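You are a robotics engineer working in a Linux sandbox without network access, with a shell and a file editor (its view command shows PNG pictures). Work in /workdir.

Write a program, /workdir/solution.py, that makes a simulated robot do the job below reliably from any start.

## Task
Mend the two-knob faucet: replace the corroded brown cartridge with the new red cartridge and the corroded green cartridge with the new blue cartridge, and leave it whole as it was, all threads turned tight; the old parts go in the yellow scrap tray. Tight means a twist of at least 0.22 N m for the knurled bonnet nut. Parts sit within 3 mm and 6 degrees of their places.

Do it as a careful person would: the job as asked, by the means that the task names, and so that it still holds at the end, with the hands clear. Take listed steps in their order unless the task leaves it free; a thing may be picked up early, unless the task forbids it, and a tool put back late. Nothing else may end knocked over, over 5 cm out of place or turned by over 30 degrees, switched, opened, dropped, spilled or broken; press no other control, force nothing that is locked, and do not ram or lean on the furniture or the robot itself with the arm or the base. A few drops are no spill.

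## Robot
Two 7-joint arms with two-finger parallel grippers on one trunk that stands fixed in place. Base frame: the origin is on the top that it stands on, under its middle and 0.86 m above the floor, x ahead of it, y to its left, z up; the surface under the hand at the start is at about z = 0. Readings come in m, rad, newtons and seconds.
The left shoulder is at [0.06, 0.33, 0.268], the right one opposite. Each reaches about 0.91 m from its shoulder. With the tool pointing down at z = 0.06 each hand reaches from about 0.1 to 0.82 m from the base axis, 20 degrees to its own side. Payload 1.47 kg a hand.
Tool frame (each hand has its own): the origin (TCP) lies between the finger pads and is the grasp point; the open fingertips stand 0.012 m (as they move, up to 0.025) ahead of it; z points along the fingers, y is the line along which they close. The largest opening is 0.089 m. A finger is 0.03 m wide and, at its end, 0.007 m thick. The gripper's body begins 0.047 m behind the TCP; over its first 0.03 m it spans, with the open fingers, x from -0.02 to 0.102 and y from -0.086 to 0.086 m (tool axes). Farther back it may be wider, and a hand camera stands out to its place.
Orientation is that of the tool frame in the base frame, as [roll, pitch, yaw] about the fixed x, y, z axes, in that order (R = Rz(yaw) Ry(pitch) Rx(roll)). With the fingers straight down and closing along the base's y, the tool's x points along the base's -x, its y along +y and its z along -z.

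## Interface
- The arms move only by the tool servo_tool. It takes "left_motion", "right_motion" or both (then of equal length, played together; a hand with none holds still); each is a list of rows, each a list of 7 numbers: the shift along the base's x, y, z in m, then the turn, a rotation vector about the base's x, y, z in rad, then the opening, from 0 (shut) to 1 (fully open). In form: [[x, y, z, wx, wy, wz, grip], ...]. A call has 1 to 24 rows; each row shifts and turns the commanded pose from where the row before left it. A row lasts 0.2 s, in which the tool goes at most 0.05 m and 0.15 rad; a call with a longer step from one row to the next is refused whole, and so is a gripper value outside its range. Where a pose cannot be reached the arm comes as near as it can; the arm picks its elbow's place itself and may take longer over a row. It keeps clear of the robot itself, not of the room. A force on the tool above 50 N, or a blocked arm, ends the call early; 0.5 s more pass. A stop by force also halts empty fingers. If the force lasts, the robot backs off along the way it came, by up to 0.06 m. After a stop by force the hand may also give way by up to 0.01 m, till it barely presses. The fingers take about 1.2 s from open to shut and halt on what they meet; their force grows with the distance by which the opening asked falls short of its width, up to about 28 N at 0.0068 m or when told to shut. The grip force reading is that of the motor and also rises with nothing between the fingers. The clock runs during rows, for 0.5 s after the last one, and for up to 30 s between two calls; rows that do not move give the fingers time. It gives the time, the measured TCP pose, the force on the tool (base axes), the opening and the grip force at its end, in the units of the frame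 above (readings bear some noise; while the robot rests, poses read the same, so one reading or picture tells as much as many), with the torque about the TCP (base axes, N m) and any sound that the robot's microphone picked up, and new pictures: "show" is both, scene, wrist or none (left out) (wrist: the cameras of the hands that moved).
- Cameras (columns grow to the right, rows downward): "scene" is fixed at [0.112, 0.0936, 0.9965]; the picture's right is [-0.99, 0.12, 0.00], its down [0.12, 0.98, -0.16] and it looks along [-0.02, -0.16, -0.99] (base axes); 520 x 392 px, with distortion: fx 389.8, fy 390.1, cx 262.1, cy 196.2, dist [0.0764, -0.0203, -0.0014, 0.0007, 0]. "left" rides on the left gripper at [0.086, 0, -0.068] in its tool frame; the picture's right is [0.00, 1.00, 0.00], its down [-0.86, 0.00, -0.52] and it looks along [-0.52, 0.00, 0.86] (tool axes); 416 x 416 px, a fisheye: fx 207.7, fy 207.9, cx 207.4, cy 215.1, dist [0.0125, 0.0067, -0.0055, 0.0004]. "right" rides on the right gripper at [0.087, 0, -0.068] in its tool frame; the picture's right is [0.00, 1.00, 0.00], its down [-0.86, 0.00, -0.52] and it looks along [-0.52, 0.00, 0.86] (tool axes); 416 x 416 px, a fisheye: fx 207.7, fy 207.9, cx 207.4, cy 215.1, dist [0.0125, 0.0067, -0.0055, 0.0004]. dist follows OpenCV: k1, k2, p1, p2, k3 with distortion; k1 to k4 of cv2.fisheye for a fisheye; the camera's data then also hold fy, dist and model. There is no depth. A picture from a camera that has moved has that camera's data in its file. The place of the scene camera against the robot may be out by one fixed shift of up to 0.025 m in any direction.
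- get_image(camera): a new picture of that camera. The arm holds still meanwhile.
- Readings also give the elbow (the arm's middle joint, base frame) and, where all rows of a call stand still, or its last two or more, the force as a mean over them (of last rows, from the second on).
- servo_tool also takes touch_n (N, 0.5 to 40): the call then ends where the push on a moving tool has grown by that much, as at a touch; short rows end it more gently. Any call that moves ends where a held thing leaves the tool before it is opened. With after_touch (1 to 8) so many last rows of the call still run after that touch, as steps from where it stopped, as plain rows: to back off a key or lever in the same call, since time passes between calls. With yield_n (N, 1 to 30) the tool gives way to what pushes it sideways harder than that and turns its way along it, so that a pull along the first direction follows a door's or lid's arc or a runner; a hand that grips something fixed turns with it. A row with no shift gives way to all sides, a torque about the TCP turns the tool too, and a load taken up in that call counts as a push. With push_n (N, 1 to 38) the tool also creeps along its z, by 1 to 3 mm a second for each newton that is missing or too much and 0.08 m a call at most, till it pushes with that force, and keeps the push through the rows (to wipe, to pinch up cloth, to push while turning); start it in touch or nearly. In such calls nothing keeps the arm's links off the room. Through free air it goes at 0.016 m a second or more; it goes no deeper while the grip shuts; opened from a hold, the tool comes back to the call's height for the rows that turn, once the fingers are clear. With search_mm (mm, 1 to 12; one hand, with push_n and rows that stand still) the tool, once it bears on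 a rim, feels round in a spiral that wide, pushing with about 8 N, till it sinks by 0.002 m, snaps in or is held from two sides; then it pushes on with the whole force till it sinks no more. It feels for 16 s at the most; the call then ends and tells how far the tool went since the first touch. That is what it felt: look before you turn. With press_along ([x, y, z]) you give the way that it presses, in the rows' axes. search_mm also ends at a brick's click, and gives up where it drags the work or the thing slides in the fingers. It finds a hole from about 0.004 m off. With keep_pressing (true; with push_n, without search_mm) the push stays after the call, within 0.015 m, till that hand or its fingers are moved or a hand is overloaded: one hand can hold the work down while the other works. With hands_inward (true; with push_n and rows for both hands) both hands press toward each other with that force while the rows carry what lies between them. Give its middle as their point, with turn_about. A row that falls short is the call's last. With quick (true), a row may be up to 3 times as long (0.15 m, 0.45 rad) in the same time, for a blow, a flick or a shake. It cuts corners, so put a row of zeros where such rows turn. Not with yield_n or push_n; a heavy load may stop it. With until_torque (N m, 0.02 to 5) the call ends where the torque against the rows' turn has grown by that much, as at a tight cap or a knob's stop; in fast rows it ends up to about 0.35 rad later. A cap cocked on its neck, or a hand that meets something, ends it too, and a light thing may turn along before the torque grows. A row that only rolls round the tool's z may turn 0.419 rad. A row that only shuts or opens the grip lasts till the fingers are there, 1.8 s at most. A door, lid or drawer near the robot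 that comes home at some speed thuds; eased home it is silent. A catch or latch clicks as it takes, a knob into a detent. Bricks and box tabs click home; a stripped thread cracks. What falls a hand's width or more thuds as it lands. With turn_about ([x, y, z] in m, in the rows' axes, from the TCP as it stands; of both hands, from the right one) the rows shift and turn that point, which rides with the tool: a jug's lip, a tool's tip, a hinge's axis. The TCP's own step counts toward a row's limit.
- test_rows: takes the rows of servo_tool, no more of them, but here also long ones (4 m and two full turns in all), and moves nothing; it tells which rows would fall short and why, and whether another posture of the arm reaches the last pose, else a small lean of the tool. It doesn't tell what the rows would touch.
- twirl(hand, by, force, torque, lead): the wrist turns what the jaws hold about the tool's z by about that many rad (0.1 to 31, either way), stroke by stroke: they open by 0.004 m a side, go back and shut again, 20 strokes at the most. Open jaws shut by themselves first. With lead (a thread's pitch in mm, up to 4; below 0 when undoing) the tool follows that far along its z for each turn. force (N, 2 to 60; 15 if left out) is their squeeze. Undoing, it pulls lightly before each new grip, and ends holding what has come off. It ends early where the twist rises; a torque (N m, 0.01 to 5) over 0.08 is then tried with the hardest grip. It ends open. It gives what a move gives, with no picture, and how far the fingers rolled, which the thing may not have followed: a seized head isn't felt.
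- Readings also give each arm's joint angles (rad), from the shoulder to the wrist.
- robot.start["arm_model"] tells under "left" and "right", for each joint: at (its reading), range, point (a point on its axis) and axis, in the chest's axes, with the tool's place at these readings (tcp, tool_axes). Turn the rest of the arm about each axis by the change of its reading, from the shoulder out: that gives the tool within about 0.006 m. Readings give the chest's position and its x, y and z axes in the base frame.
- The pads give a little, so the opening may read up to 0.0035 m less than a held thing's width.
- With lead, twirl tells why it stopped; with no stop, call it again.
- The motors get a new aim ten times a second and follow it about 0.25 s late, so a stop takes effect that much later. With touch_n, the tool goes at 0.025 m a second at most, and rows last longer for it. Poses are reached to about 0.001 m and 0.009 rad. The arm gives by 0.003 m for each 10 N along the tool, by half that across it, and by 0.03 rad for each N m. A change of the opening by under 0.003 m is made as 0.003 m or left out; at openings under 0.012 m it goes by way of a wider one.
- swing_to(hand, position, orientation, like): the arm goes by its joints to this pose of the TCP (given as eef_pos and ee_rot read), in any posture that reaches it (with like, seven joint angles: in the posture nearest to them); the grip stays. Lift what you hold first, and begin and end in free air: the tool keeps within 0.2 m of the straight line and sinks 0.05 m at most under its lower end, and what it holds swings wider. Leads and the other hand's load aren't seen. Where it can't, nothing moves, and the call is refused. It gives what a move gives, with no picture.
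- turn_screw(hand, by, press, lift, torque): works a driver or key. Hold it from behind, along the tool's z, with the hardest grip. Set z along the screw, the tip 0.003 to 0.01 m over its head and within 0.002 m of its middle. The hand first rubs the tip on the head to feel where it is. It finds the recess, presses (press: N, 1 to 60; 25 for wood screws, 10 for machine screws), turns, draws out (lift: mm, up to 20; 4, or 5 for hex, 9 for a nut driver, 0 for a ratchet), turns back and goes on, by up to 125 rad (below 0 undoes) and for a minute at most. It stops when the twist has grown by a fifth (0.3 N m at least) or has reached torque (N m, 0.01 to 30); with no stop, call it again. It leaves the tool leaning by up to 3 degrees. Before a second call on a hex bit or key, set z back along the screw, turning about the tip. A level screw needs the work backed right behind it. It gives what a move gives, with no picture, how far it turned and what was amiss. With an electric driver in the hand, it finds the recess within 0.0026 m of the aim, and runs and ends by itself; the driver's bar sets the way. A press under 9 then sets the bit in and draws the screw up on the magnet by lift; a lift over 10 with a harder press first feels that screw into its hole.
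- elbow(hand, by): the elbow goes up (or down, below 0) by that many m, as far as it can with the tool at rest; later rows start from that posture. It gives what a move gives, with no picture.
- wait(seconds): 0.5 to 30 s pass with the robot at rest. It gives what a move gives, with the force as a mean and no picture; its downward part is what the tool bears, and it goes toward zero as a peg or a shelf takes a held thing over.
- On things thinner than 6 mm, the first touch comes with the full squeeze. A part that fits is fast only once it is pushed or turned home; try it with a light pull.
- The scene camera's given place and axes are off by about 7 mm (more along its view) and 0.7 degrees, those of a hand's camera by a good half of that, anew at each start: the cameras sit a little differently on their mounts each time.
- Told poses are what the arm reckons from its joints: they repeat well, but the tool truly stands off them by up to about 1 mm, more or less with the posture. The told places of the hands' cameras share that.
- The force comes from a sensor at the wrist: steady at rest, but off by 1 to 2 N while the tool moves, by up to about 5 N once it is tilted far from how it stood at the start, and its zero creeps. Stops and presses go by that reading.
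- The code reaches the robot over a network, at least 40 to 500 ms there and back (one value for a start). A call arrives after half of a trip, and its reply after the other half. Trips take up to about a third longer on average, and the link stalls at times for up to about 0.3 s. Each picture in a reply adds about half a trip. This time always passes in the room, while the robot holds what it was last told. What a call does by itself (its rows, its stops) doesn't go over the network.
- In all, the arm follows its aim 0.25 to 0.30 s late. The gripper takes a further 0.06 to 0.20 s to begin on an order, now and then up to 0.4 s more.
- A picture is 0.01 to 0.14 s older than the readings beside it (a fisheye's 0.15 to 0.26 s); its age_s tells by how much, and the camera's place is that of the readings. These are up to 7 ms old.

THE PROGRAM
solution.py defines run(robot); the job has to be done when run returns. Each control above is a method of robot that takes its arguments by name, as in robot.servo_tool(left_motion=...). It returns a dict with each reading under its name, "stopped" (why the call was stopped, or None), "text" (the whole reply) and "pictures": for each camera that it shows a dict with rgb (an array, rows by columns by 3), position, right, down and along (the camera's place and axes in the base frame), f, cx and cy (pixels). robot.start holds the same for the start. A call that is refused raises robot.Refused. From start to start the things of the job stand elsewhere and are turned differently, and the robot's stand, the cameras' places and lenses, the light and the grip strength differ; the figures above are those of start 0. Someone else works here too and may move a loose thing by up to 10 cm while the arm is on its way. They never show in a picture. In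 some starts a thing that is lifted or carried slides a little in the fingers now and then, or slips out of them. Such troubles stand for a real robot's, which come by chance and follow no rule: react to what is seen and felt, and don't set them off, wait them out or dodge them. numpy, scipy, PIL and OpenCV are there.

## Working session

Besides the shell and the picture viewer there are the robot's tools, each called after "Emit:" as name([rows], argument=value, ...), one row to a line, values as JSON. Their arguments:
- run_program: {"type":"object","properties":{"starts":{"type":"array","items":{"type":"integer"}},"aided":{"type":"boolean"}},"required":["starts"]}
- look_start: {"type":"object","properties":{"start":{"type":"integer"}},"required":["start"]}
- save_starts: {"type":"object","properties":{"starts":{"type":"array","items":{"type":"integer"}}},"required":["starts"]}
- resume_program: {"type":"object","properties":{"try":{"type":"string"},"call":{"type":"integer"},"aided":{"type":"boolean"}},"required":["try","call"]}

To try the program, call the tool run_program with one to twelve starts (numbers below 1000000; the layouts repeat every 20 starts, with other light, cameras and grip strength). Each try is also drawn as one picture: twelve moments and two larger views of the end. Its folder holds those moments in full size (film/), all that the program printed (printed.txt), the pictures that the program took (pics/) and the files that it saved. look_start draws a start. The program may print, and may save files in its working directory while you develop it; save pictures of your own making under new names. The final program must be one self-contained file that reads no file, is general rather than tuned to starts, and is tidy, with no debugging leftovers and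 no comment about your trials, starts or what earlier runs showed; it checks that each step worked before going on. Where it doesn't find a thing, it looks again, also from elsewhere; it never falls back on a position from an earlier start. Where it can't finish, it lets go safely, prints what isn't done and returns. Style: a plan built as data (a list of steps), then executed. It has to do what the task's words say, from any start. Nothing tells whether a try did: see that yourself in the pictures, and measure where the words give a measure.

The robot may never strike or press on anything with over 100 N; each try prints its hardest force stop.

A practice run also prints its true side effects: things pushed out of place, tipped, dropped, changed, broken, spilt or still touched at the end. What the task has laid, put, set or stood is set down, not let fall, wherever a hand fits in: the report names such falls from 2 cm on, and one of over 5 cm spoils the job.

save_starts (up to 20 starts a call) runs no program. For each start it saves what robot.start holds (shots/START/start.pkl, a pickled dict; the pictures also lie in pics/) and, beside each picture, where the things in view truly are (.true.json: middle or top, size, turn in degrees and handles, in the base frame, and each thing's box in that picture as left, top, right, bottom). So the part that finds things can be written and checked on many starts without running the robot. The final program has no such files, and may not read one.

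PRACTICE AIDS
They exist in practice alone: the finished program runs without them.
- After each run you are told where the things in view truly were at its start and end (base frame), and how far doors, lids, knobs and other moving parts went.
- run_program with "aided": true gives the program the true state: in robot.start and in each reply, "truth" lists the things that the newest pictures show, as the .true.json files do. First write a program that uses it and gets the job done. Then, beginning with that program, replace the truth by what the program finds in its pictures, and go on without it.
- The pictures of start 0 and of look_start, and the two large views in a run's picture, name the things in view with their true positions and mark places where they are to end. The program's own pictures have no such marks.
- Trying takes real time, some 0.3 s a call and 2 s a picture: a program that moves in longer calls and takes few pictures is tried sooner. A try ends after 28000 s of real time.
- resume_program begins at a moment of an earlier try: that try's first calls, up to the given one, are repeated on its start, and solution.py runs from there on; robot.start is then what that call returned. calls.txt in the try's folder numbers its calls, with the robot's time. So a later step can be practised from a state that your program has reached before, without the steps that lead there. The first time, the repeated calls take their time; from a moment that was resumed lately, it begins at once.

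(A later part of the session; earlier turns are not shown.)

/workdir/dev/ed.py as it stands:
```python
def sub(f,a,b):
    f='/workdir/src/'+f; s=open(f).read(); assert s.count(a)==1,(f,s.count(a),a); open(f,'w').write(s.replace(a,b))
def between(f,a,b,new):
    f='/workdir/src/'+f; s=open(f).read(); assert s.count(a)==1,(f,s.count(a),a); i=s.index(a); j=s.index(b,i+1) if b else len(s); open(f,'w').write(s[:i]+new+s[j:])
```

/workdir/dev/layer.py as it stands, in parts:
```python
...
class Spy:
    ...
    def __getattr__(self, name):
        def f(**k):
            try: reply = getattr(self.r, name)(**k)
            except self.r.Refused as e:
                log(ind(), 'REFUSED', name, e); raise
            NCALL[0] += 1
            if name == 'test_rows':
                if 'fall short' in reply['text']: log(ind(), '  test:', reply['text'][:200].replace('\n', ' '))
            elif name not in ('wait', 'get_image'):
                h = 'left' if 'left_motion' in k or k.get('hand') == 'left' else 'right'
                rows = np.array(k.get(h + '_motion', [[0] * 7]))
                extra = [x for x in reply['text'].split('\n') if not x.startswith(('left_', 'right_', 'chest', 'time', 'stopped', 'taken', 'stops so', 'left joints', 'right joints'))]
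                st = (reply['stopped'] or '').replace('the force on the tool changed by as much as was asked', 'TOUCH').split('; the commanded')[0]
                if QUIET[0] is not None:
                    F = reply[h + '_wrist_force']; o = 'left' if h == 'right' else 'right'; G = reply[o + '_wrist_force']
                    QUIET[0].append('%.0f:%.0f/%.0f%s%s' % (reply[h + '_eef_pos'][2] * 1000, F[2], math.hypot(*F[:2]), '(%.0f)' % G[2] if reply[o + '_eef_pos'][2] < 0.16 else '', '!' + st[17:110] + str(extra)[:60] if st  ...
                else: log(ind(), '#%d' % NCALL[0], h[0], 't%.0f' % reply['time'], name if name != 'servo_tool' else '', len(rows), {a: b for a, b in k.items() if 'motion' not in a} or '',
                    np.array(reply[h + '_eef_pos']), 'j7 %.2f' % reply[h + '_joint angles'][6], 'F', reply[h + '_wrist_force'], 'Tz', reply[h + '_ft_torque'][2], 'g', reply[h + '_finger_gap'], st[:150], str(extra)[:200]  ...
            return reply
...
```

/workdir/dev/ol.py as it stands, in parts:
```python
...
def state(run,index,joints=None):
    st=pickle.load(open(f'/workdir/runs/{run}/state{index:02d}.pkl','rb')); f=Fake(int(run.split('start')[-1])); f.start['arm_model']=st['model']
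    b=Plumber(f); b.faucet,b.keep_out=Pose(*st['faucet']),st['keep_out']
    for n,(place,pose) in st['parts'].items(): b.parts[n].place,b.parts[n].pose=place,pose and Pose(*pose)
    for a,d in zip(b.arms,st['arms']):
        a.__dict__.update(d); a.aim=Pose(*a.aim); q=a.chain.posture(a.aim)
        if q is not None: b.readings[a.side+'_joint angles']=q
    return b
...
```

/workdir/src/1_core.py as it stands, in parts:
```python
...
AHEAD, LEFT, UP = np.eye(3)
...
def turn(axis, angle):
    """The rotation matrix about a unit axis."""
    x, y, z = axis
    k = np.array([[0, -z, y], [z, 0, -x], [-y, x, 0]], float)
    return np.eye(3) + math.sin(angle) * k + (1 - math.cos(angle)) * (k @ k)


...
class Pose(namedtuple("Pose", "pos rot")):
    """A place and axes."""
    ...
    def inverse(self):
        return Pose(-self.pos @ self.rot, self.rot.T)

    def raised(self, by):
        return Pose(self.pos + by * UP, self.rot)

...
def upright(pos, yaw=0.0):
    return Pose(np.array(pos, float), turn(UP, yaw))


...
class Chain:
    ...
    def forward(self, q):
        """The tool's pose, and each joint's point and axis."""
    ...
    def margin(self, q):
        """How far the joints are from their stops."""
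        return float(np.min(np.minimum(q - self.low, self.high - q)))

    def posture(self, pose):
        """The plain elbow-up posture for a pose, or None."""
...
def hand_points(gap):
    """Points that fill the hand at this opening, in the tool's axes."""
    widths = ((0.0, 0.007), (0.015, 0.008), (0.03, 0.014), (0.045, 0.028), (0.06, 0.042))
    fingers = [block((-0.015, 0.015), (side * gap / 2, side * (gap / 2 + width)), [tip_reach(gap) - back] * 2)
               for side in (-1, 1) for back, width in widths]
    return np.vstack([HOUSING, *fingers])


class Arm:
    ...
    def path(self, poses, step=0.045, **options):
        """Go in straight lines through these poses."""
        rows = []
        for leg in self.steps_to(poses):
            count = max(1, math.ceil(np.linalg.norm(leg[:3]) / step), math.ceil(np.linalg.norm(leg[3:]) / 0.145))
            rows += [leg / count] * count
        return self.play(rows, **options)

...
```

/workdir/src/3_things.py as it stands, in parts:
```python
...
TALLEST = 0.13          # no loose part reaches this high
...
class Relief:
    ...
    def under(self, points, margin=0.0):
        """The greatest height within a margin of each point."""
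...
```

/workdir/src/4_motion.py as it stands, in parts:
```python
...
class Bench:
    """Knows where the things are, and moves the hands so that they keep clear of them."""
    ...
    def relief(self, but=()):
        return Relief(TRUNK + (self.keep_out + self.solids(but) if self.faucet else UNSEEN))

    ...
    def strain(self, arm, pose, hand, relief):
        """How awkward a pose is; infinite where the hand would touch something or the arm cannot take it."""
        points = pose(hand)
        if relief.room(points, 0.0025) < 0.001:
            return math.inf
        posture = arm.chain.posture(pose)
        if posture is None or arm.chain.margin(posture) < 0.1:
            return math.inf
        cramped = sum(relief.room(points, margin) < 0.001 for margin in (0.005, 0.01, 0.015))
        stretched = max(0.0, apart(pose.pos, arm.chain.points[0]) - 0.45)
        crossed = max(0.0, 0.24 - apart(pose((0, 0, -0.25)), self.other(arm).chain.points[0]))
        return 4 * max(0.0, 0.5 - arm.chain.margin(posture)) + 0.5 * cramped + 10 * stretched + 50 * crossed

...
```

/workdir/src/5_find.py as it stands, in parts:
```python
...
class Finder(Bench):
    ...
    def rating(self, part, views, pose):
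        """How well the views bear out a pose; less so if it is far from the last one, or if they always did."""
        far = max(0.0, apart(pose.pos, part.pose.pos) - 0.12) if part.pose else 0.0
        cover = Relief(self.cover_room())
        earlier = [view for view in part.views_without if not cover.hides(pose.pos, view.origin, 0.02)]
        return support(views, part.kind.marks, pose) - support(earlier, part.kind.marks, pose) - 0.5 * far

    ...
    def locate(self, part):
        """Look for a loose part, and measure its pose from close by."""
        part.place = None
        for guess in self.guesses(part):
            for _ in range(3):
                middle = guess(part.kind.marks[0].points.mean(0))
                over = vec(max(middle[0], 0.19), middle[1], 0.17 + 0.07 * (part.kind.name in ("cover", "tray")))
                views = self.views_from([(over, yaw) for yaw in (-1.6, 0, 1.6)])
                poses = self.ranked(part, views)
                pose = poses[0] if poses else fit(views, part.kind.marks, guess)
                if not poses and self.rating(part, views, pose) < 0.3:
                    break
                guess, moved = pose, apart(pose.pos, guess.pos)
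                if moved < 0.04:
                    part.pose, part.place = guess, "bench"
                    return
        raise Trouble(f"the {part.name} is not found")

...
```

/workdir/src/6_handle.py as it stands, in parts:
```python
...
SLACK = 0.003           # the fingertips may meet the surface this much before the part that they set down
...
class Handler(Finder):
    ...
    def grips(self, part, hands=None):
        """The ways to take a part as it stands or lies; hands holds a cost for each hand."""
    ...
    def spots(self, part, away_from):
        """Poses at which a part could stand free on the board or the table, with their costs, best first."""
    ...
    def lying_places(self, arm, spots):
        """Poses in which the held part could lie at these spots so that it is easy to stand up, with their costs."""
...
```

```bash
cd /workdir && W=250 dev/L 039_start63 "flip" | head -42; W=250 dev/L 039_start63 | grep -A12 -B12 "^ *#801" | cut -c1-150; grep -l "hardest press" runs/*/log.txt
```

```text
===== ('flip', 'red nut') calls 362 t 542.1 real 05:26:14
> pick red nut
  > take_up red nut 
     #364 l t545 6 [0.3056 -0.0284 0.1575] j7 0.10 F [0.1, 0.0, -0.4] Tz 0.01 g 0.0521 
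     #365 l t548 2 {'touch_n': 8} [0.3049 -0.0288 0.0902] j7 0.13 F [-0.3, 0.2, -0.1] Tz -0.01 g 0.0521 
    > lower_around left red nut 
       #366 l t549 1 [0.3049 -0.0288 0.0906] j7 0.13 F [-0.1, 0.0, -0.5] Tz 0.0 g 0.0521 
       #367 l t551 1 {'touch_n': 5} [0.3048 -0.0281 0.0453] j7 0.15 F [-0.2, 0.0, -0.2] Tz 0.0 g 0.0521 
       #368 l t552 1 [0.3048 -0.0281 0.0456] j7 0.15 F [-0.3, 0.1, -0.3] Tz 0.0 g 0.0521 
     #369 l t554 1 [0.3049 -0.0284 0.0456] j7 0.15 F [0.5, -0.1, 0.2] Tz 0.0 g 0.0369 
     #370 l t555 3 [0.3047 -0.0284 0.0657] j7 0.14 F [0.2, -0.1, -1.0] Tz 0.02 g 0.0369 
> park red nut
   #372 l t558 6 [0.2842 -0.1015 0.0961] j7 -0.26 F [-0.1, 0.0, -1.1] Tz 0.03 g 0.0369 
   #373 l t565 9 {'touch_n': 8} [0.2515 -0.2185 0.053] j7 -0.85 F [0.3, 0.3, -1.6] Tz 0.02 g 0.0369 
  > set_down left 
     #374 l t566 3 {'touch_n': 2.5} [0.2516 -0.2187 0.0351] j7 -0.86 F [0.2, 0.2, -1.5] Tz 0.03 g 0.0369 the arm was blocked (forearm on something outside) ['the left forearm leant on something, up to 50 N', 'hardest press of base, trunk or arm so fa
     #375 l t568 1 [0.2518 -0.2187 0.0351] j7 -0.86 F [0.1, 0.2, -1.0] Tz 0.04 g 0.0521 ['the left forearm leant on something, up to 8 N', 'hardest press of base, trunk or arm so far: 49 N']
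     #376 l t569 3 [0.2512 -0.2189 0.0797] j7 -0.81 F [0.4, 0.5, -1.2] Tz 0.0 g 0.0521 ['hardest press of base, trunk or arm so far: 49 N']
> pick red nut
  > take_up red nut 
     #378 l t571 3 [0.2525 -0.229 0.1551] j7 -0.64 F [-0.3, 0.2, -0.5] Tz 0.09 g 0.0521 ['hardest press of base, trunk or arm so far: 49 N']
     #379 l t575 2 {'touch_n': 8} [0.2514 -0.229 0.0739] j7 -0.75 F [0.0, 0.3, -0.8] Tz 0.05 g 0.0521 ['hardest press of base, trunk or arm so far: 49 N']
    > lower_around left red nut 
       #380 l t576 1 [0.2513 -0.229 0.0738] j7 -0.75 F [0.2, 0.2, -0.7] Tz 0.03 g 0.0521 ['hardest press of base, trunk or arm so far: 49 N']
       #381 l t576 1 [0.2513 -0.229 0.0748] j7 -0.75 F [-0.2, 0.4, -1.1] Tz 0.08 g 0.0521 ['hardest press of base, trunk or arm so far: 49 N']
       #382 l t578 1 [0.2524 -0.2291 0.074] j7 -0.75 F [0.1, 0.1, -1.0] Tz 0.05 g 0.0521 ['hardest press of base, trunk or arm so far: 49 N']
       #383 l t580 2 {'touch_n': 5} [0.2514 -0.2291 0.0282] j7 -0.82 F [0.1, 0.3, -1.0] Tz 0.04 g 0.0521 ['hardest press of base, trunk or arm so far: 49 N']
       #384 l t581 1 [0.2518 -0.2291 0.0296] j7 -0.82 F [0.0, 0.2, -0.6] Tz 0.06 g 0.0521 ['hardest press of base, trunk or arm so far: 49 N']
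     #385 l t583 1 [0.2521 -0.2294 0.0301] j7 -0.82 F [-0.8, -0.8, 1.2] Tz 0.09 g 0.0 ['hardest press of base, trunk or arm so far: 49 N']
     TROUBLE the jaws did not close on the red nut
   TROUBLE the jaws did not close on the red nut
> back_off 
   #386 l t584 8 [0.2526 -0.229 0.0669] j7 -0.77 F [-0.1, 0.1, -0.9] Tz 0.05 g 0.0 the held thing left the tool ['hardest press of base, trunk or arm so far: 49 N']
===== ('blind', 'red nut') calls 386 t 583.8 real 05:27:10
===== ('screw_on', 'red nut') calls 386 t 583.8 real 05:27:10
> screw_on red nut
  > take_off red nut
    > park red nut
      > locate red nut
         #388 l t591 23 [0.2602 0.5706 0.3006] j7 -1.49 F [0.1, -0.2, -0.4] Tz 0.02 g 0.0883 ['hardest press of base, trunk or arm so far: 49 N']
         #389 r t593 elbow 1 {'hand': 'right', 'by': 0.11878592707455443} [0.2595 -0.569 0.3002] j7 -2.47 F [-0.3, -0.6, 0.2] Tz -0.02 g 0.022 ['hardest press of base, trunk or arm so far: 49 N']
         #391 r t597 12 [0.2509 -0.2356 0.1705] j7 -1.59 F [-0.5, -1.0, 0.2] Tz 0.0 g 0.0887 ['hardest press of base, trunk or arm so far: 49 N']
          > lower_around left red nut 
             #791 l t1214 1 [0.3054 -0.0245 0.0907] j7 0.34 F [0.3, 0.1, -0.2] Tz 0.05 g 0.0524 ['hardest press of base, trunk or arm so far: 49 N']
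             #792 l t1215 1 [0.3057 -0.0242 0.0906] j7 0.34 F [0.2, 0.1, -0.4] Tz 0.05 g 0.0524 ['hardest press of base, trunk or arm so far: 49 N']
             #793 l t1217 1 {'touch_n': 5} [0.3065 -0.024 0.0454] j7 0.34 F [0.2, 0.0, -0.3] Tz 0.05 g 0.0524 ['hardest press of base, trunk or arm so
             #794 l t1218 1 [0.3064 -0.0245 0.0454] j7 0.35 F [0.4, -0.4, -0.5] Tz 0.03 g 0.0524 ['hardest press of base, trunk or arm so far: 49 N']
             #795 l t1219 1 [0.3051 -0.0245 0.0454] j7 0.34 F [0.3, 0.3, -0.7] Tz 0.06 g 0.0524 ['hardest press of base, trunk or arm so far: 49 N']
           #796 l t1221 1 [0.3056 -0.0243 0.0461] j7 0.34 F [0.2, 0.0, -0.3] Tz 0.04 g 0.0372 ['hardest press of base, trunk or arm so far: 49 N']
           #797 l t1222 2 [0.3053 -0.0241 0.0659] j7 0.34 F [0.3, 0.0, -0.7] Tz 0.05 g 0.0372 ['hardest press of base, trunk or arm so far: 49 N']
      > park red nut
         #799 l t1225 6 [0.2848 -0.097 0.0965] j7 -0.15 F [0.2, 0.1, -1.1] Tz 0.04 g 0.0372 ['hardest press of base, trunk or arm so far: 49 N']
         #800 l t1232 10 {'touch_n': 8} [0.2484 -0.2272 0.0529] j7 -1.32 F [0.4, 0.0, -1.2] Tz 0.03 g 0.0372 ['hardest press of base, trunk or arm so 
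        > set_down left 
           #801 l t1234 3 {'touch_n': 2.5} [0.2476 -0.2268 0.031] j7 -1.32 F [0.9, -1.1, 0.1] Tz -0.01 g 0.0372 TOUCH ['hardest press of base, trunk o
           #802 l t1235 1 [0.2476 -0.2267 0.0309] j7 -1.32 F [0.7, 0.1, -0.7] Tz 0.0 g 0.0521 ['hardest press of base, trunk or arm so far: 49 N']
           #803 l t1237 3 [0.2487 -0.2272 0.0764] j7 -1.26 F [0.3, 0.0, -1.1] Tz 0.03 g 0.0521 ['hardest press of base, trunk or arm so far: 49 N']
        > confirm left red nut
           view 32 
        < confirm (False, 'q -0.64', '[0.248 -0.253 0.018] tilt 90 ERR [-8.4 22.8 9.] tt 180 ty -64.0')
        > locate red nut
           #806 l t1240 elbow 1 {'hand': 'left', 'by': 0.07470565106091775} [0.2482 -0.2276 0.0762] j7 -0.50 F [0.5, 0.0, -0.9] Tz 0.01 g 0.0521 ['har
           #808 l t1247 24 [0.2608 0.2099 0.2072] j7 -0.62 F [0.3, -0.1, -0.2] Tz 0.03 g 0.0521 ['hardest press of base, trunk or arm so far: 49 N']
           #809 l t1249 10 [0.2607 0.5683 0.3006] j7 -1.48 F [0.2, -0.1, -0.7] Tz 0.03 g 0.0521 ['hardest press of base, trunk or arm so far: 49 N']
           #810 r t1251 elbow 1 {'hand': 'right', 'by': 0.1952983880114199} [0.2582 -0.5701 0.301] j7 -2.45 F [-0.3, -0.7, -0.7] Tz -0.01 g 0.0887 ['h
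           #812 r t1254 11 [0.2447 -0.2528 0.1711] j7 -1.60 F [-0.5, -0.4, -0.2] Tz -0.01 g 0.0887 ['hardest press of base, trunk or arm so far: 49 N'
           view 33 
runs/039_start63/log.txt
```

View /workdir/runs/039_start63/film.png

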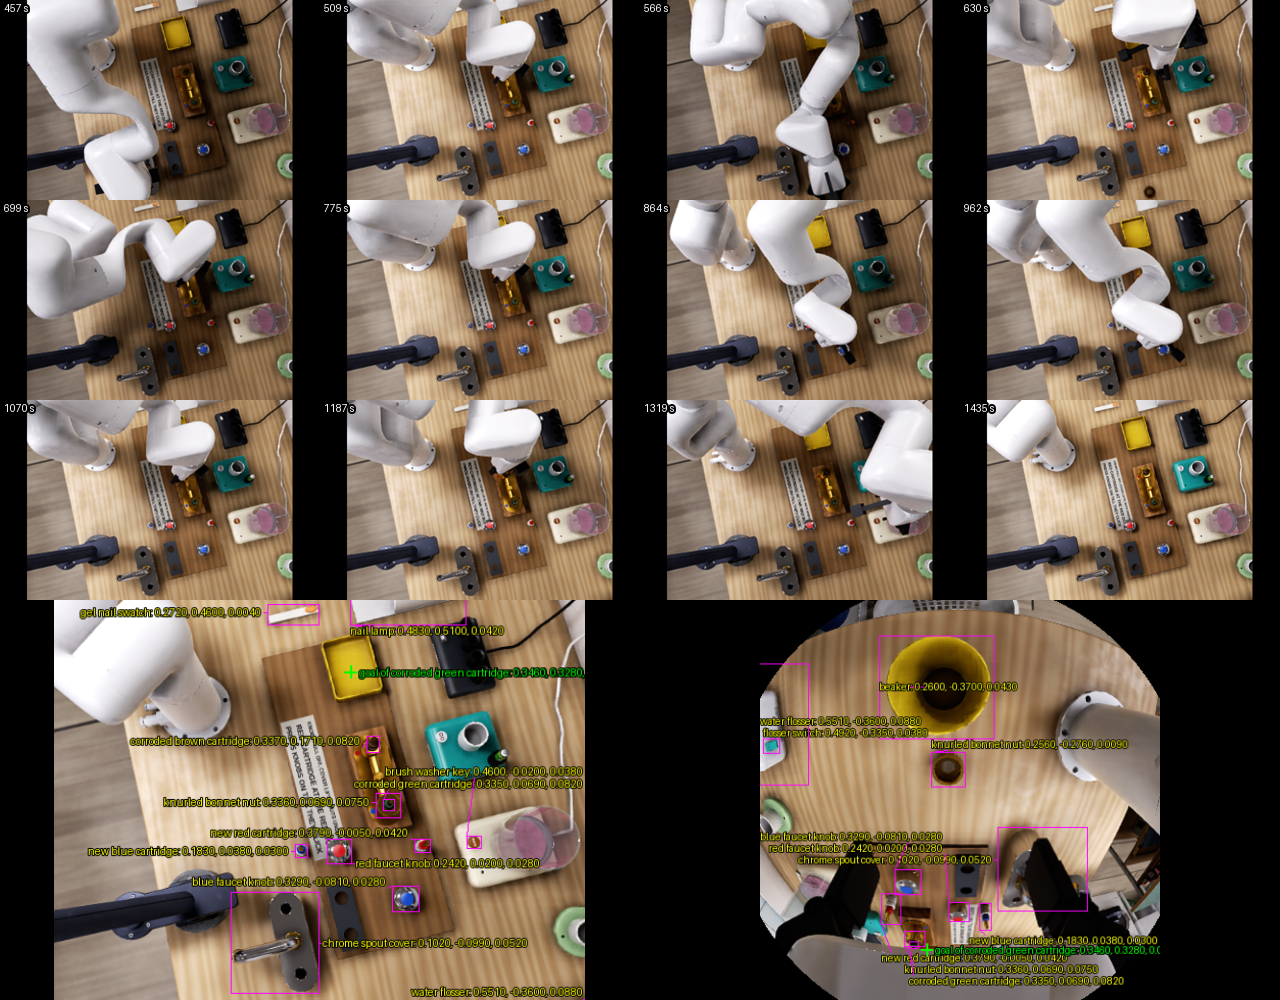

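```bash
cd /workdir && grep -n "^37[2-5]\b\|^ *37[2-5][ :.]" runs/039_start63/calls.txt | cut -c1-300; ls runs/039_start63 | grep -v "^v"; cat > /tmp/c.py <<'E'
exec(open('/workdir/dev/ol.py').read())
b=state('034_start63',6); n=b.parts['red nut']; n.place='bench'
n.pose=upright((0.301,-0.02,0.012))@Pose(n.height*UP,turn(AHEAD,math.pi))
arm=b.arms[1]
o=[o for o in b.grips(n) if o.arm is arm and b.strain(arm,o.pose,hand_points(0.052),b.relief([n]))<math.inf][0]
arm.load,arm.load_gap,arm.load_pose=n,0.036,o.pose.inverse()@n.pose; n.place='hand'
pl=list(b.lying_places(arm,b.spots(n,[]))); rel=b.relief(); hand=hand_points(0.052)
ok=sorted([(c+b.strain(arm,p.raised(SLACK)@arm.load_pose.inverse(),hand,rel),i) for i,(p,c) in enumerate(pl)])
for c,i in ok[:2]:
    p=pl[i][0]@arm.load_pose.inverse(); q=arm.chain.posture(p); print(c,p.pos,p.rot[:,2],q); print(arm.chain.forward(q)[1])
print(arm.chain.points, arm.chain.axes, arm.chain.tcp)
E
python3 /tmp/c.py
```

```text
372:372 558.3 s servo_tool
373:373 564.6 s servo_tool
374:374 566.5 s servo_tool
375:375 567.8 s servo_tool
calls.txt
film
film.png
log.txt
pics
printed.txt
solution.py
state06.pkl
state09.pkl
43.704605 [ 0.2514 -0.2191  0.028 ] [ 0.     -0.8674 -0.4976] [ 0.6432  0.8938  0.3859  2.2682 -0.513  -0.8674 -0.2895]
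[[ 0.0599  0.3301  0.268 ]
 [ 0.0599  0.3301  0.268 ]
 [ 0.2427  0.1931  0.4515]
 [ 0.2552  0.159   0.4137]
 [ 0.2296  0.0313  0.0876]
 [ 0.2296  0.0313  0.0876]
 [ 0.2513 -0.0891  0.1025]]
45.4559 [ 0.319  -0.2291  0.028 ] [ 0.     -0.8674 -0.4976] [ 0.8761  0.6297  0.163   2.0146  2.3178  0.5978 -2.8038]
[[ 0.0599  0.3301  0.268 ]
 [ 0.0599  0.3301  0.268 ]
 [ 0.1704  0.1975  0.5048]
 [ 0.1906  0.1599  0.4743]
 [ 0.2938 -0.0507  0.213 ]
 [ 0.2938 -0.0507  0.213 ]
 [ 0.319  -0.0992  0.1025]]
[[ 0.0599  0.3301  0.268 ]
 [ 0.0599  0.3301  0.268 ]
 [-0.0454  0.2636  0.5332]
 [ 0.0012  0.2748  0.5546]
 [ 0.335   0.3796  0.5249]
 [ 0.335   0.3796  0.5249]
 [ 0.4069  0.4044  0.4279]] [[ 0.      0.     -1.    ]
 [-0.5342  0.8454  0.    ]
 [ 0.3594  0.2271 -0.9051]
 [-0.287   0.9498  0.1243]
 [-0.9013 -0.3117  0.3008]
 [-0.3271  0.945  -0.0009]
 [-0.0007  0.0007  1.    ]] [0.407  0.4043 0.2781]
```

```bash
cd /workdir && ls runs/039_start63/film; python3 - <<'E'
import cv2,glob
f=sorted(glob.glob('/workdir/runs/039_start63/film/*'))[2]; im=cv2.imread(f); print(f,im.shape); cv2.imwrite('/workdir/dev/m.png',cv2.resize(im,None,fx=1.6,fy=1.6))
E
```

```text
00_457s.png
01_509s.png
02_566s.png
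03_630s.png
04_699s.png
05_775s.png
06_864s.png
07_962s.png
08_1070s.png
09_1187s.png
10_1319s.png
11_1435s.png
/workdir/runs/039_start63/film/02_566s.png (400, 640, 3)
```

View /workdir/dev/m.png

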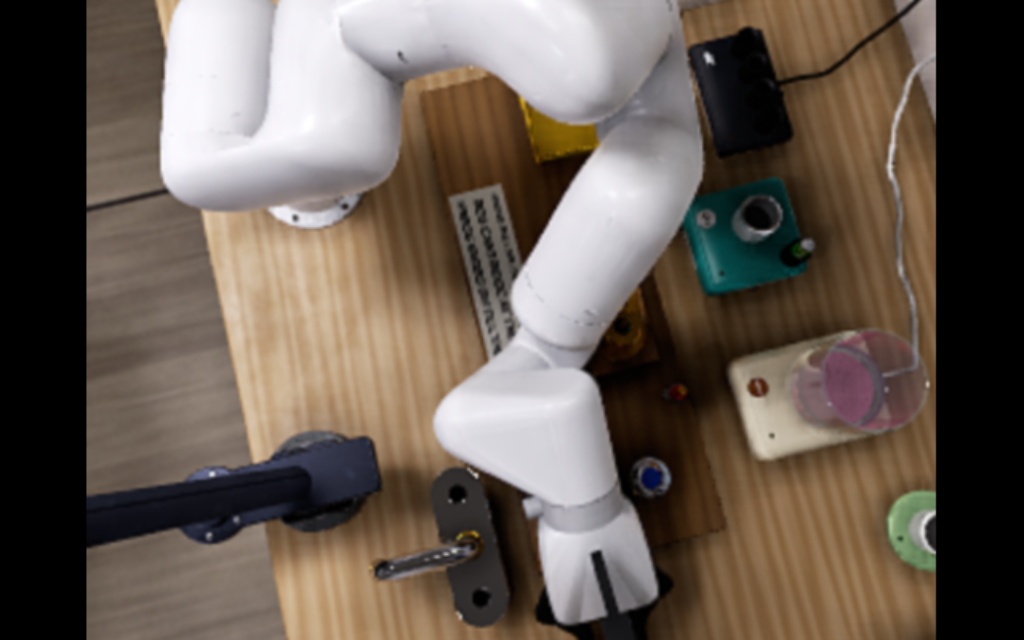

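```bash
cd /workdir && cp -r src /tmp/src_039 && python3 - <<'E'
exec(open('/workdir/dev/ed.py').read())
sub('4_motion.py','''        if posture is None or arm.chain.margin(posture) < 0.1:
            return math.inf
''','''        if posture is None or arm.chain.margin(posture) < 0.1:
            return math.inf
        forearm = np.linspace(*arm.chain.forward(posture)[1][[3, 5]], 10)
        if np.any((forearm[:, 2] < 0.25) & (forearm[:, 2] < relief.under(forearm, 0.07) + 0.07)):
            return math.inf
''')
sub('5_find.py','self.rating(part, views, pose) < 0.3:','self.rating(part, views, pose) < 0.2:')
E
cat > /tmp/c.py <<'E'
exec(open('/workdir/dev/ol.py').read())
new=Bench.strain; src=open('/tmp/src_039/4_motion.py').read(); ns=dict(globals()); exec(src,ns); old=ns['Bench'].strain
seen=set()
for run in sorted([os.path.basename(os.path.dirname(f)) for f in glob.glob('/workdir/runs/0[23]*/state01.pkl')],reverse=True):
    n=int(run.split('start')[-1])%20
    if n in seen: continue
    try: b=state(run,1)
    except Exception: continue
    seen.add(n)
    for name in ('red cartridge','blue cartridge'):
        p=b.parts[name]
        if p.pose and p.lies:
            out=[]
            for f in (old,new):
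                rel=b.relief([p]); hand=hand_points(0.031)
                c=sorted([(o.cost+f(b,o.arm,o.pose,hand,rel),o.arm.side[0],round(math.acos(-o.pose.rot[2,2]),2),round(o.arm.chain.forward(o.arm.chain.posture(o.pose))[1][5,2],2) if o.arm.chain.posture(o.pose) is not None else 0) for o in b.grips(p)])
                out.append('%d %s'%(sum(x[0]<7 for x in c),[(round(x[0],1),*x[1:]) for x in c[:2]]))
            print(n,name[:3],np.round(p.pose.pos,2),' -> '.join(out))
print(sorted(seen))
E
time python3 /tmp/c.py
```

```text
7 red [ 0.13 -0.08  0.01] 0 [(8.0, 'l', 0.15, 0.28), (9.2, 'r', 0.15, 0.28)] -> 0 [(8.0, 'l', 0.15, 0.28), (9.2, 'r', 0.15, 0.28)]
7 blu [ 0.35 -0.19  0.01] 0 [(9.6, 'r', 0.01, 0.29), (9.7, 'r', 0.09, 0.28)] -> 0 [(9.6, 'r', 0.01, 0.29), (9.7, 'r', 0.09, 0.28)]
16 red [ 0.13 -0.14  0.01] 6 [(0.6, 'l', 0.95, 0.23), (0.7, 'l', 1.05, 0.21)] -> 3 [(1.9, 'l', 0.65, 0.26), (2.5, 'l', 0.55, 0.27)]
5 red [ 0.24 -0.27  0.01] 0 [(9.1, 'r', 0.65, 0.27), (9.2, 'r', 0.75, 0.26)] -> 0 [(9.1, 'r', 0.65, 0.27), (9.2, 'r', 0.75, 0.26)]
4 red [ 0.4  -0.15  0.01] 0 [(9.0, 'r', 0.07, 0.29), (9.5, 'r', 0.03, 0.29)] -> 0 [(9.0, 'r', 0.07, 0.29), (9.5, 'r', 0.03, 0.29)]
4 blu [ 0.18 -0.22  0.01] 2 [(6.0, 'l', 1.15, 0.18), (6.6, 'l', 1.05, 0.2)] -> 2 [(6.0, 'l', 1.15, 0.18), (6.6, 'l', 1.05, 0.2)]
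1 blu [ 0.18 -0.13  0.01] 6 [(0.9, 'l', 1.15, 0.19), (1.1, 'l', 1.05, 0.21)] -> 3 [(2.6, 'l', 0.65, 0.26), (3.0, 'l', 0.55, 0.27)]
12 red [ 0.18 -0.08  0.01] 0 [(8.0, 'l', 0.05, 0.27), (8.0, 'l', 0.05, 0.27)] -> 0 [(8.0, 'l', 0.05, 0.27), (8.0, 'l', 0.05, 0.27)]
9 blu [ 0.19 -0.06  0.01] 0 [(8.5, 'l', 0.05, 0.27), (8.5, 'l', 0.05, 0.28)] -> 0 [(8.5, 'l', 0.05, 0.27), (8.5, 'l', 0.05, 0.28)]
0 red [ 0.13 -0.24  0.01] 0 [(9.7, 'l', 0.65, 0.26), (10.1, 'r', 0.65, 0.27)] -> 0 [(9.7, 'l', 0.65, 0.26), (10.1, 'r', 0.65, 0.27)]
[0, 1, 2, 3, 4, 5, 6, 7, 8, 9, 10, 11, 12, 13, 14, 16, 17, 18, 19]
real	0m8.594s
user	0m8.496s
sys	0m0.170s
```

```bash
cd /workdir && python3 - <<'E'
exec(open('/workdir/dev/ed.py').read())
sub('4_motion.py','''        if np.any((forearm[:, 2] < 0.25) & (forearm[:, 2] < relief.under(forearm, 0.07) + 0.07)):''','''        if np.any(forearm[:, 2] < np.minimum(relief.under(forearm, 0.07), TALLEST) + 0.07):''')
sub('4_motion.py','''infinite where the hand would touch something or the arm cannot take it."""''','''infinite where the arm cannot take it or would touch something."""''')
s=open('/workdir/dev/layer.py').read()
s=s.replace("'stops so', ","'stops so', 'hardest press', ")
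open('/workdir/dev/layer.py','w').write(s)
E
python3 /tmp/c.py | cut -c1-170; dev/build.sh
```

```text
7 red [ 0.13 -0.08  0.01] 0 [(8.0, 'l', 0.15, 0.28), (9.2, 'r', 0.15, 0.28)] -> 0 [(8.0, 'l', 0.15, 0.28), (9.2, 'r', 0.15, 0.28)]
7 blu [ 0.35 -0.19  0.01] 0 [(9.6, 'r', 0.01, 0.29), (9.7, 'r', 0.09, 0.28)] -> 0 [(9.6, 'r', 0.01, 0.29), (9.7, 'r', 0.09, 0.28)]
16 red [ 0.13 -0.14  0.01] 6 [(0.6, 'l', 0.95, 0.23), (0.7, 'l', 1.05, 0.21)] -> 6 [(0.6, 'l', 0.95, 0.23), (0.7, 'l', 1.05, 0.21)]
5 red [ 0.24 -0.27  0.01] 0 [(9.1, 'r', 0.65, 0.27), (9.2, 'r', 0.75, 0.26)] -> 0 [(9.1, 'r', 0.65, 0.27), (9.2, 'r', 0.75, 0.26)]
4 red [ 0.4  -0.15  0.01] 0 [(9.0, 'r', 0.07, 0.29), (9.5, 'r', 0.03, 0.29)] -> 0 [(9.0, 'r', 0.07, 0.29), (9.5, 'r', 0.03, 0.29)]
4 blu [ 0.18 -0.22  0.01] 2 [(6.0, 'l', 1.15, 0.18), (6.6, 'l', 1.05, 0.2)] -> 2 [(6.0, 'l', 1.15, 0.18), (6.6, 'l', 1.05, 0.2)]
1 blu [ 0.18 -0.13  0.01] 6 [(0.9, 'l', 1.15, 0.19), (1.1, 'l', 1.05, 0.21)] -> 6 [(0.9, 'l', 1.15, 0.19), (1.1, 'l', 1.05, 0.21)]
12 red [ 0.18 -0.08  0.01] 0 [(8.0, 'l', 0.05, 0.27), (8.0, 'l', 0.05, 0.27)] -> 0 [(8.0, 'l', 0.05, 0.27), (8.0, 'l', 0.05, 0.27)]
9 blu [ 0.19 -0.06  0.01] 0 [(8.5, 'l', 0.05, 0.27), (8.5, 'l', 0.05, 0.28)] -> 0 [(8.5, 'l', 0.05, 0.27), (8.5, 'l', 0.05, 0.28)]
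0 red [ 0.13 -0.24  0.01] 0 [(9.7, 'l', 0.65, 0.26), (10.1, 'r', 0.65, 0.27)] -> 0 [(9.7, 'l', 0.65, 0.26), (10.1, 'r', 0.65, 0.27)]
[0, 1, 2, 3, 4, 5, 6, 7, 8, 9, 10, 11, 12, 13, 14, 16, 17, 18, 19]
1792 solution.py
```

Emit:
run_program(starts=[60,61,64,65,67,69,72,76,55,70,78,79], aided=true)

```text
start 60: the program ran to its end; ended at 1363 s after 1026 calls; force stops 1, the hardest at 50 N; side effects: none; picture: runs/040_start60/film.png
truly, at the start (base frame, m): new red cartridge middle [0.096, -0.238, 0.01], turned -89.0 degrees; new blue cartridge middle [0.134, -0.143, 0.03], turned 150.0 degrees; chrome spout cover middle [0.251, 0.02, 0.096], turned -90.0 degrees; red faucet knob middle [0.285, 0.071, 0.106], turned -90.0 degrees; blue faucet knob middle [0.285, -0.031, 0.106], turned -90.0 degrees; scrap top [0.295, 0.228, 0.016], turned -90.0 degrees; brush washer key middle [0.41, -0.12, 0.038], slid to -0.0 (shut 0.0, open 0.003); toothbrush dock plug middle [0.676, -0.24, 0.192], turned -90.0 degrees; brush washer middle [0.463, -0.14, 0.073], turned -90.0 degrees; water flosser plug middle [0.676, -0.3, 0.192], turned -90.0 degrees; rechargeable battery middle [0.486, 0.004, 0.058], turned 0.0 degrees; toothbrush dock middle [0.54, -0.3, 0.021], turned -90.0 degrees; toothbrush dock cord middle [0.647, -0.259, 0.06]; shaker start key middle [0.41, 0.065, 0.035], slid to -0.0 (shut 0.0, open 0.003); shaker cradle middle [0.455, 0.048, 0.049], turned to -0.0 degrees (shut 0.0, open 8.0); yellow scrap tray middle [0.295, 0.228, 0.023], turned -90.0 degrees
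truly, at the end (base frame, m): new red cartridge middle [0.289, 0.07, 0.082], turned 135.0 degrees; new blue cartridge middle [0.289, -0.032, 0.082], turned 150.0 degrees; chrome spout cover middle [0.256, 0.018, 0.096], turned -90.0 degrees; knurled bonnet nut middle [0.288, 0.07, 0.075], turned 1.0 degrees; knurled bonnet nut middle [0.288, -0.032, 0.075], turned -92.0 degrees; red faucet knob middle [0.288, 0.07, 0.106], turned -90.0 degrees; blue faucet knob middle [0.288, -0.032, 0.106], turned -90.0 degrees; corroded brown cartridge middle [0.309, 0.199, 0.046], turned -91.0 degrees; corroded green cartridge middle [0.286, 0.255, 0.046], turned -61.0 degrees; scrap top [0.298, 0.227, 0.016], turned -90.0 degrees; flosser wand middle [0.421, -0.49, 0.126], turned -90.0 degrees; beaker middle [0.21, -0.47, 0.043], turned 0.0 degrees; gel nail swatch middle [0.222, 0.48, 0.004], turned 0.0 degrees; nail lamp timer key middle [0.448, 0.438, 0.086], slid to -0.0 (shut 0.0, open 0.003); wax pot middle [0.5, 0.624, 0.089], turned -90.0 degrees; gel nail swatch middle [0.222, 0.42, 0.004], turned 0.0 degrees
truly, parts that move: brush washer key slides from 0 (shut) to 3 (open) mm: -0 at the start, -0 to -0 on the way, -0 at the end; shaker start key slides from 0 (shut) to 3 (open) mm: -0 at the start, -0 to -0 on the way, -0 at the end; shaker cradle turns from 0 (shut) to 8 (open) degrees: -0 at the start, -0 to -0 on the way, -0 at the end; charger switch turns from 0 (shut) to 50 (open) degrees: -0 at the start, -0 to -0 on the way, -0 at the end; flosser switch turns from 0 (shut) to 50 (open) degrees: -0 at the start, -0 to -0 on the way, -0 at the end; nail lamp timer key slides from 0 (shut) to 3 (open) mm: -0 at the start, -0 to -0 on the way, -0 at the end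; wax warmer lid turns from 0 (shut) to 105 (open) degrees: -0 at the start, -0 to -0 on the way, -0 at the end; wax warmer dial turns from 0 (shut) to 200 (open) degrees: 0 at the start, 0 to 0 on the way, 0 at the end
insert blue cartridge: the left hand did not get through
The faucet is mended.

start 61: the program ran to its end; ended at 1704 s after 1119 calls; force stops 1, the hardest at 55 N; side effects: none; picture: runs/040_start61/film.png
truly, at the start (base frame, m): new red cartridge middle [0.185, -0.2, 0.03], turned -44.0 degrees; new blue cartridge middle [0.147, -0.135, 0.01], turned 90.0 degrees; chrome spout cover middle [0.301, 0.07, 0.096], turned -90.0 degrees; red faucet knob middle [0.335, 0.121, 0.106], turned -90.0 degrees; blue faucet knob middle [0.335, 0.019, 0.106], turned -90.0 degrees; scrap top [0.345, 0.278, 0.016], turned -90.0 degrees; brush washer key middle [0.46, -0.07, 0.038], slid to -0.0 (shut 0.0, open 0.003); brush washer middle [0.513, -0.09, 0.073], turned -90.0 degrees; toothbrush dock plug middle [0.726, -0.19, 0.192], turned -90.0 degrees; yellow scrap tray middle [0.345, 0.278, 0.023], turned -90.0 degrees; rechargeable battery middle [0.536, 0.054, 0.058], turned 0.0 degrees; water flosser plug middle [0.726, -0.25, 0.192], turned -90.0 degrees; charger switch middle [0.515, 0.29, 0.027], turned to -0.0 degrees (shut 0.0, open 50.0); toothbrush dock middle [0.59, -0.25, 0.021], turned -90.0 degrees; shaker start key middle [0.46, 0.115, 0.035], slid to -0.0 (shut 0.0, open 0.003); faucet body middle [0.335, 0.07, 0.045], turned -90.0 degrees
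truly, at the end (base frame, m): chrome spout cover middle [0.304, 0.069, 0.096], turned -90.0 degrees; red faucet knob middle [0.337, 0.12, 0.106], turned -89.0 degrees; blue faucet knob middle [0.337, 0.018, 0.106], turned -89.0 degrees; corroded brown cartridge middle [0.358, 0.25, 0.046], turned -59.0 degrees; corroded green cartridge middle [0.359, 0.307, 0.046], turned -119.0 degrees; scrap top [0.347, 0.278, 0.016], turned -90.0 degrees; gel nail swatch middle [0.272, 0.53, 0.004], turned 0.0 degrees; beaker middle [0.26, -0.42, 0.043], turned 0.0 degrees; gel nail swatch middle [0.272, 0.47, 0.004], turned 0.0 degrees; nail lamp timer key middle [0.498, 0.488, 0.086], slid to -0.0 (shut 0.0, open 0.003); gel nail swatch middle [0.272, 0.41, 0.004], turned 0.0 degrees; flosser wand middle [0.471, -0.44, 0.126], turned -90.0 degrees; nail lamp middle [0.483, 0.46, 0.042], turned -90.0 degrees; wax pot middle [0.55, 0.674, 0.089], turned -90.0 degrees; flosser switch middle [0.492, -0.385, 0.038], turned to -0.0 degrees (shut 0.0, open 50.0); wax warmer middle [0.547, 0.69, 0.057], turned -90.0 degrees
truly, parts that move: brush washer key slides from 0 (shut) to 3 (open) mm: -0 at the start, -0 to -0 on the way, -0 at the end; charger switch turns from 0 (shut) to 50 (open) degrees: -0 at the start, -0 to -0 on the way, -0 at the end; shaker start key slides from 0 (shut) to 3 (open) mm: -0 at the start, -0 to -0 on the way, -0 at the end; shaker cradle turns from 0 (shut) to 8 (open) degrees: -0 at the start, -0 to -0 on the way, -0 at the end; nail lamp timer key slides from 0 (shut) to 3 (open) mm: -0 at the start, -0 to -0 on the way, -0 at the end; wax warmer dial turns from 0 (shut) to 200 (open) degrees: 0 at the start, 0 to 0 on the way, 0 at the end;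 wax warmer lid turns from 0 (shut) to 105 (open) degrees: -0 at the start, -0 to -0 on the way, -0 at the end; flosser switch turns from 0 (shut) to 50 (open) degrees: -0 at the start, -0 to -0 on the way, -0 at the end
The faucet is mended.

start 64: the program ran to its end; ended at 469 s after 625 calls; force stops 0; side effects: none; picture: runs/040_start64/film.png
truly, at the start (base frame, m): new red cartridge middle [0.423, -0.151, 0.026], turned -87.0 degrees; new blue cartridge middle [0.149, -0.223, 0.01], turned -89.0 degrees; chrome spout cover middle [0.301, -0.03, 0.096], turned -90.0 degrees; red faucet knob middle [0.335, 0.021, 0.106], turned -90.0 degrees; blue faucet knob middle [0.335, -0.081, 0.106], turned -90.0 degrees; scrap top [0.345, 0.178, 0.016], turned -90.0 degrees; yellow scrap tray middle [0.345, 0.178, 0.023], turned -90.0 degrees; brush washer key middle [0.46, -0.17, 0.038], slid to -0.0 (shut 0.0, open 0.003); faucet body middle [0.335, -0.03, 0.045], turned -90.0 degrees; shaker start key middle [0.46, 0.015, 0.035], slid to -0.0 (shut 0.0, open 0.003); shaker cradle middle [0.505, -0.002, 0.049], turned to -0.0 degrees (shut 0.0, open 8.0); charger switch middle [0.515, 0.19, 0.027], turned to -0.0 degrees (shut 0.0, open 50.0); brush washer middle [0.513, -0.19, 0.073], turned -90.0 degrees; battery charger middle [0.543, 0.15, 0.024], turned -90.0 degrees; rechargeable battery middle [0.536, -0.046, 0.058], turned 0.0 degrees; faucet repair board middle [0.295, -0.03, 0.02], turned -90.0 degrees
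truly, at the end (base frame, m): new red cartridge middle [0.232, 0.049, 0.042], turned -170.0 degrees; new blue cartridge middle [0.232, -0.112, 0.042], turned -105.0 degrees; chrome spout cover middle [0.301, -0.03, 0.096], turned -90.0 degrees; red faucet knob middle [0.335, 0.021, 0.106], turned -90.0 degrees; blue faucet knob middle [0.335, -0.081, 0.106], turned -90.0 degrees; scrap top [0.345, 0.178, 0.016], turned -90.0 degrees; faucet repair board middle [0.295, -0.03, 0.02], turned -90.0 degrees; faucet body middle [0.335, -0.03, 0.045], turned -90.0 degrees; yellow scrap tray middle [0.345, 0.178, 0.023], turned -90.0 degrees; shaker start key middle [0.46, 0.015, 0.035], slid to -0.0 (shut 0.0, open 0.003); gel nail swatch middle [0.272, 0.31, 0.004], turned 0.0 degrees; beaker middle [0.26, -0.52, 0.043], turned 0.0 degrees; shaker cradle middle [0.505, -0.002, 0.049], turned to -0.0 degrees (shut 0.0, open 8.0); polish shaker middle [0.498, -0.01, 0.03], turned -90.0 degrees; flosser wand middle [0.471, -0.54, 0.126], turned -90.0 degrees; charger switch middle [0.515, 0.19, 0.027], turned to -0.0 degrees (shut 0.0, open 50.0)
truly, parts that move: brush washer key slides from 0 (shut) to 3 (open) mm: -0 at the start, -0 to -0 on the way, -0 at the end; shaker start key slides from 0 (shut) to 3 (open) mm: -0 at the start, -0 to -0 on the way, -0 at the end; shaker cradle turns from 0 (shut) to 8 (open) degrees: -0 at the start, -0 to -0 on the way, -0 at the end; charger switch turns from 0 (shut) to 50 (open) degrees: -0 at the start, -0 to -0 on the way, -0 at the end; flosser switch turns from 0 (shut) to 50 (open) degrees: -0 at the start, -0 to -0 on the way, -0 at the end; nail lamp timer key slides from 0 (shut) to 3 (open) mm: -0 at the start,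 -0 to -0 on the way, -0 at the end; wax warmer dial turns from 0 (shut) to 200 (open) degrees: 0 at the start, 0 to 0 on the way, 0 at the end; wax warmer lid turns from 0 (shut) to 105 (open) degrees: -0 at the start, -0 to -0 on the way, -0 at the end
take_off blue knob: no hand finds a way to hold the faucet down
take_off blue knob: no hand finds a way to hold the faucet down
take_off blue knob: no hand finds a way to hold the faucet down
take_off blue knob: no hand finds a way to hold the faucet down
take_off blue knob: no hand finds a way to hold the faucet down
take_off blue knob: no hand finds a way to hold the faucet down
take_off blue knob: no hand finds a way to hold the faucet down
Not done: take_off blue knob; take_off red knob; take_off cover; take_off red nut; scrap brown cartridge; insert red cartridge; screw_on red nut; take_off blue nut; scrap green cartridge; insert blue cartridge; screw_on blue nut; fit_cover cover; fit_knob red knob; fit_knob blue knob; sight_faucet; withdraw

start 65: the program ran to its end; ended at 1653 s after 1095 calls; force stops 0; side effects: none; picture: runs/040_start65/film.png
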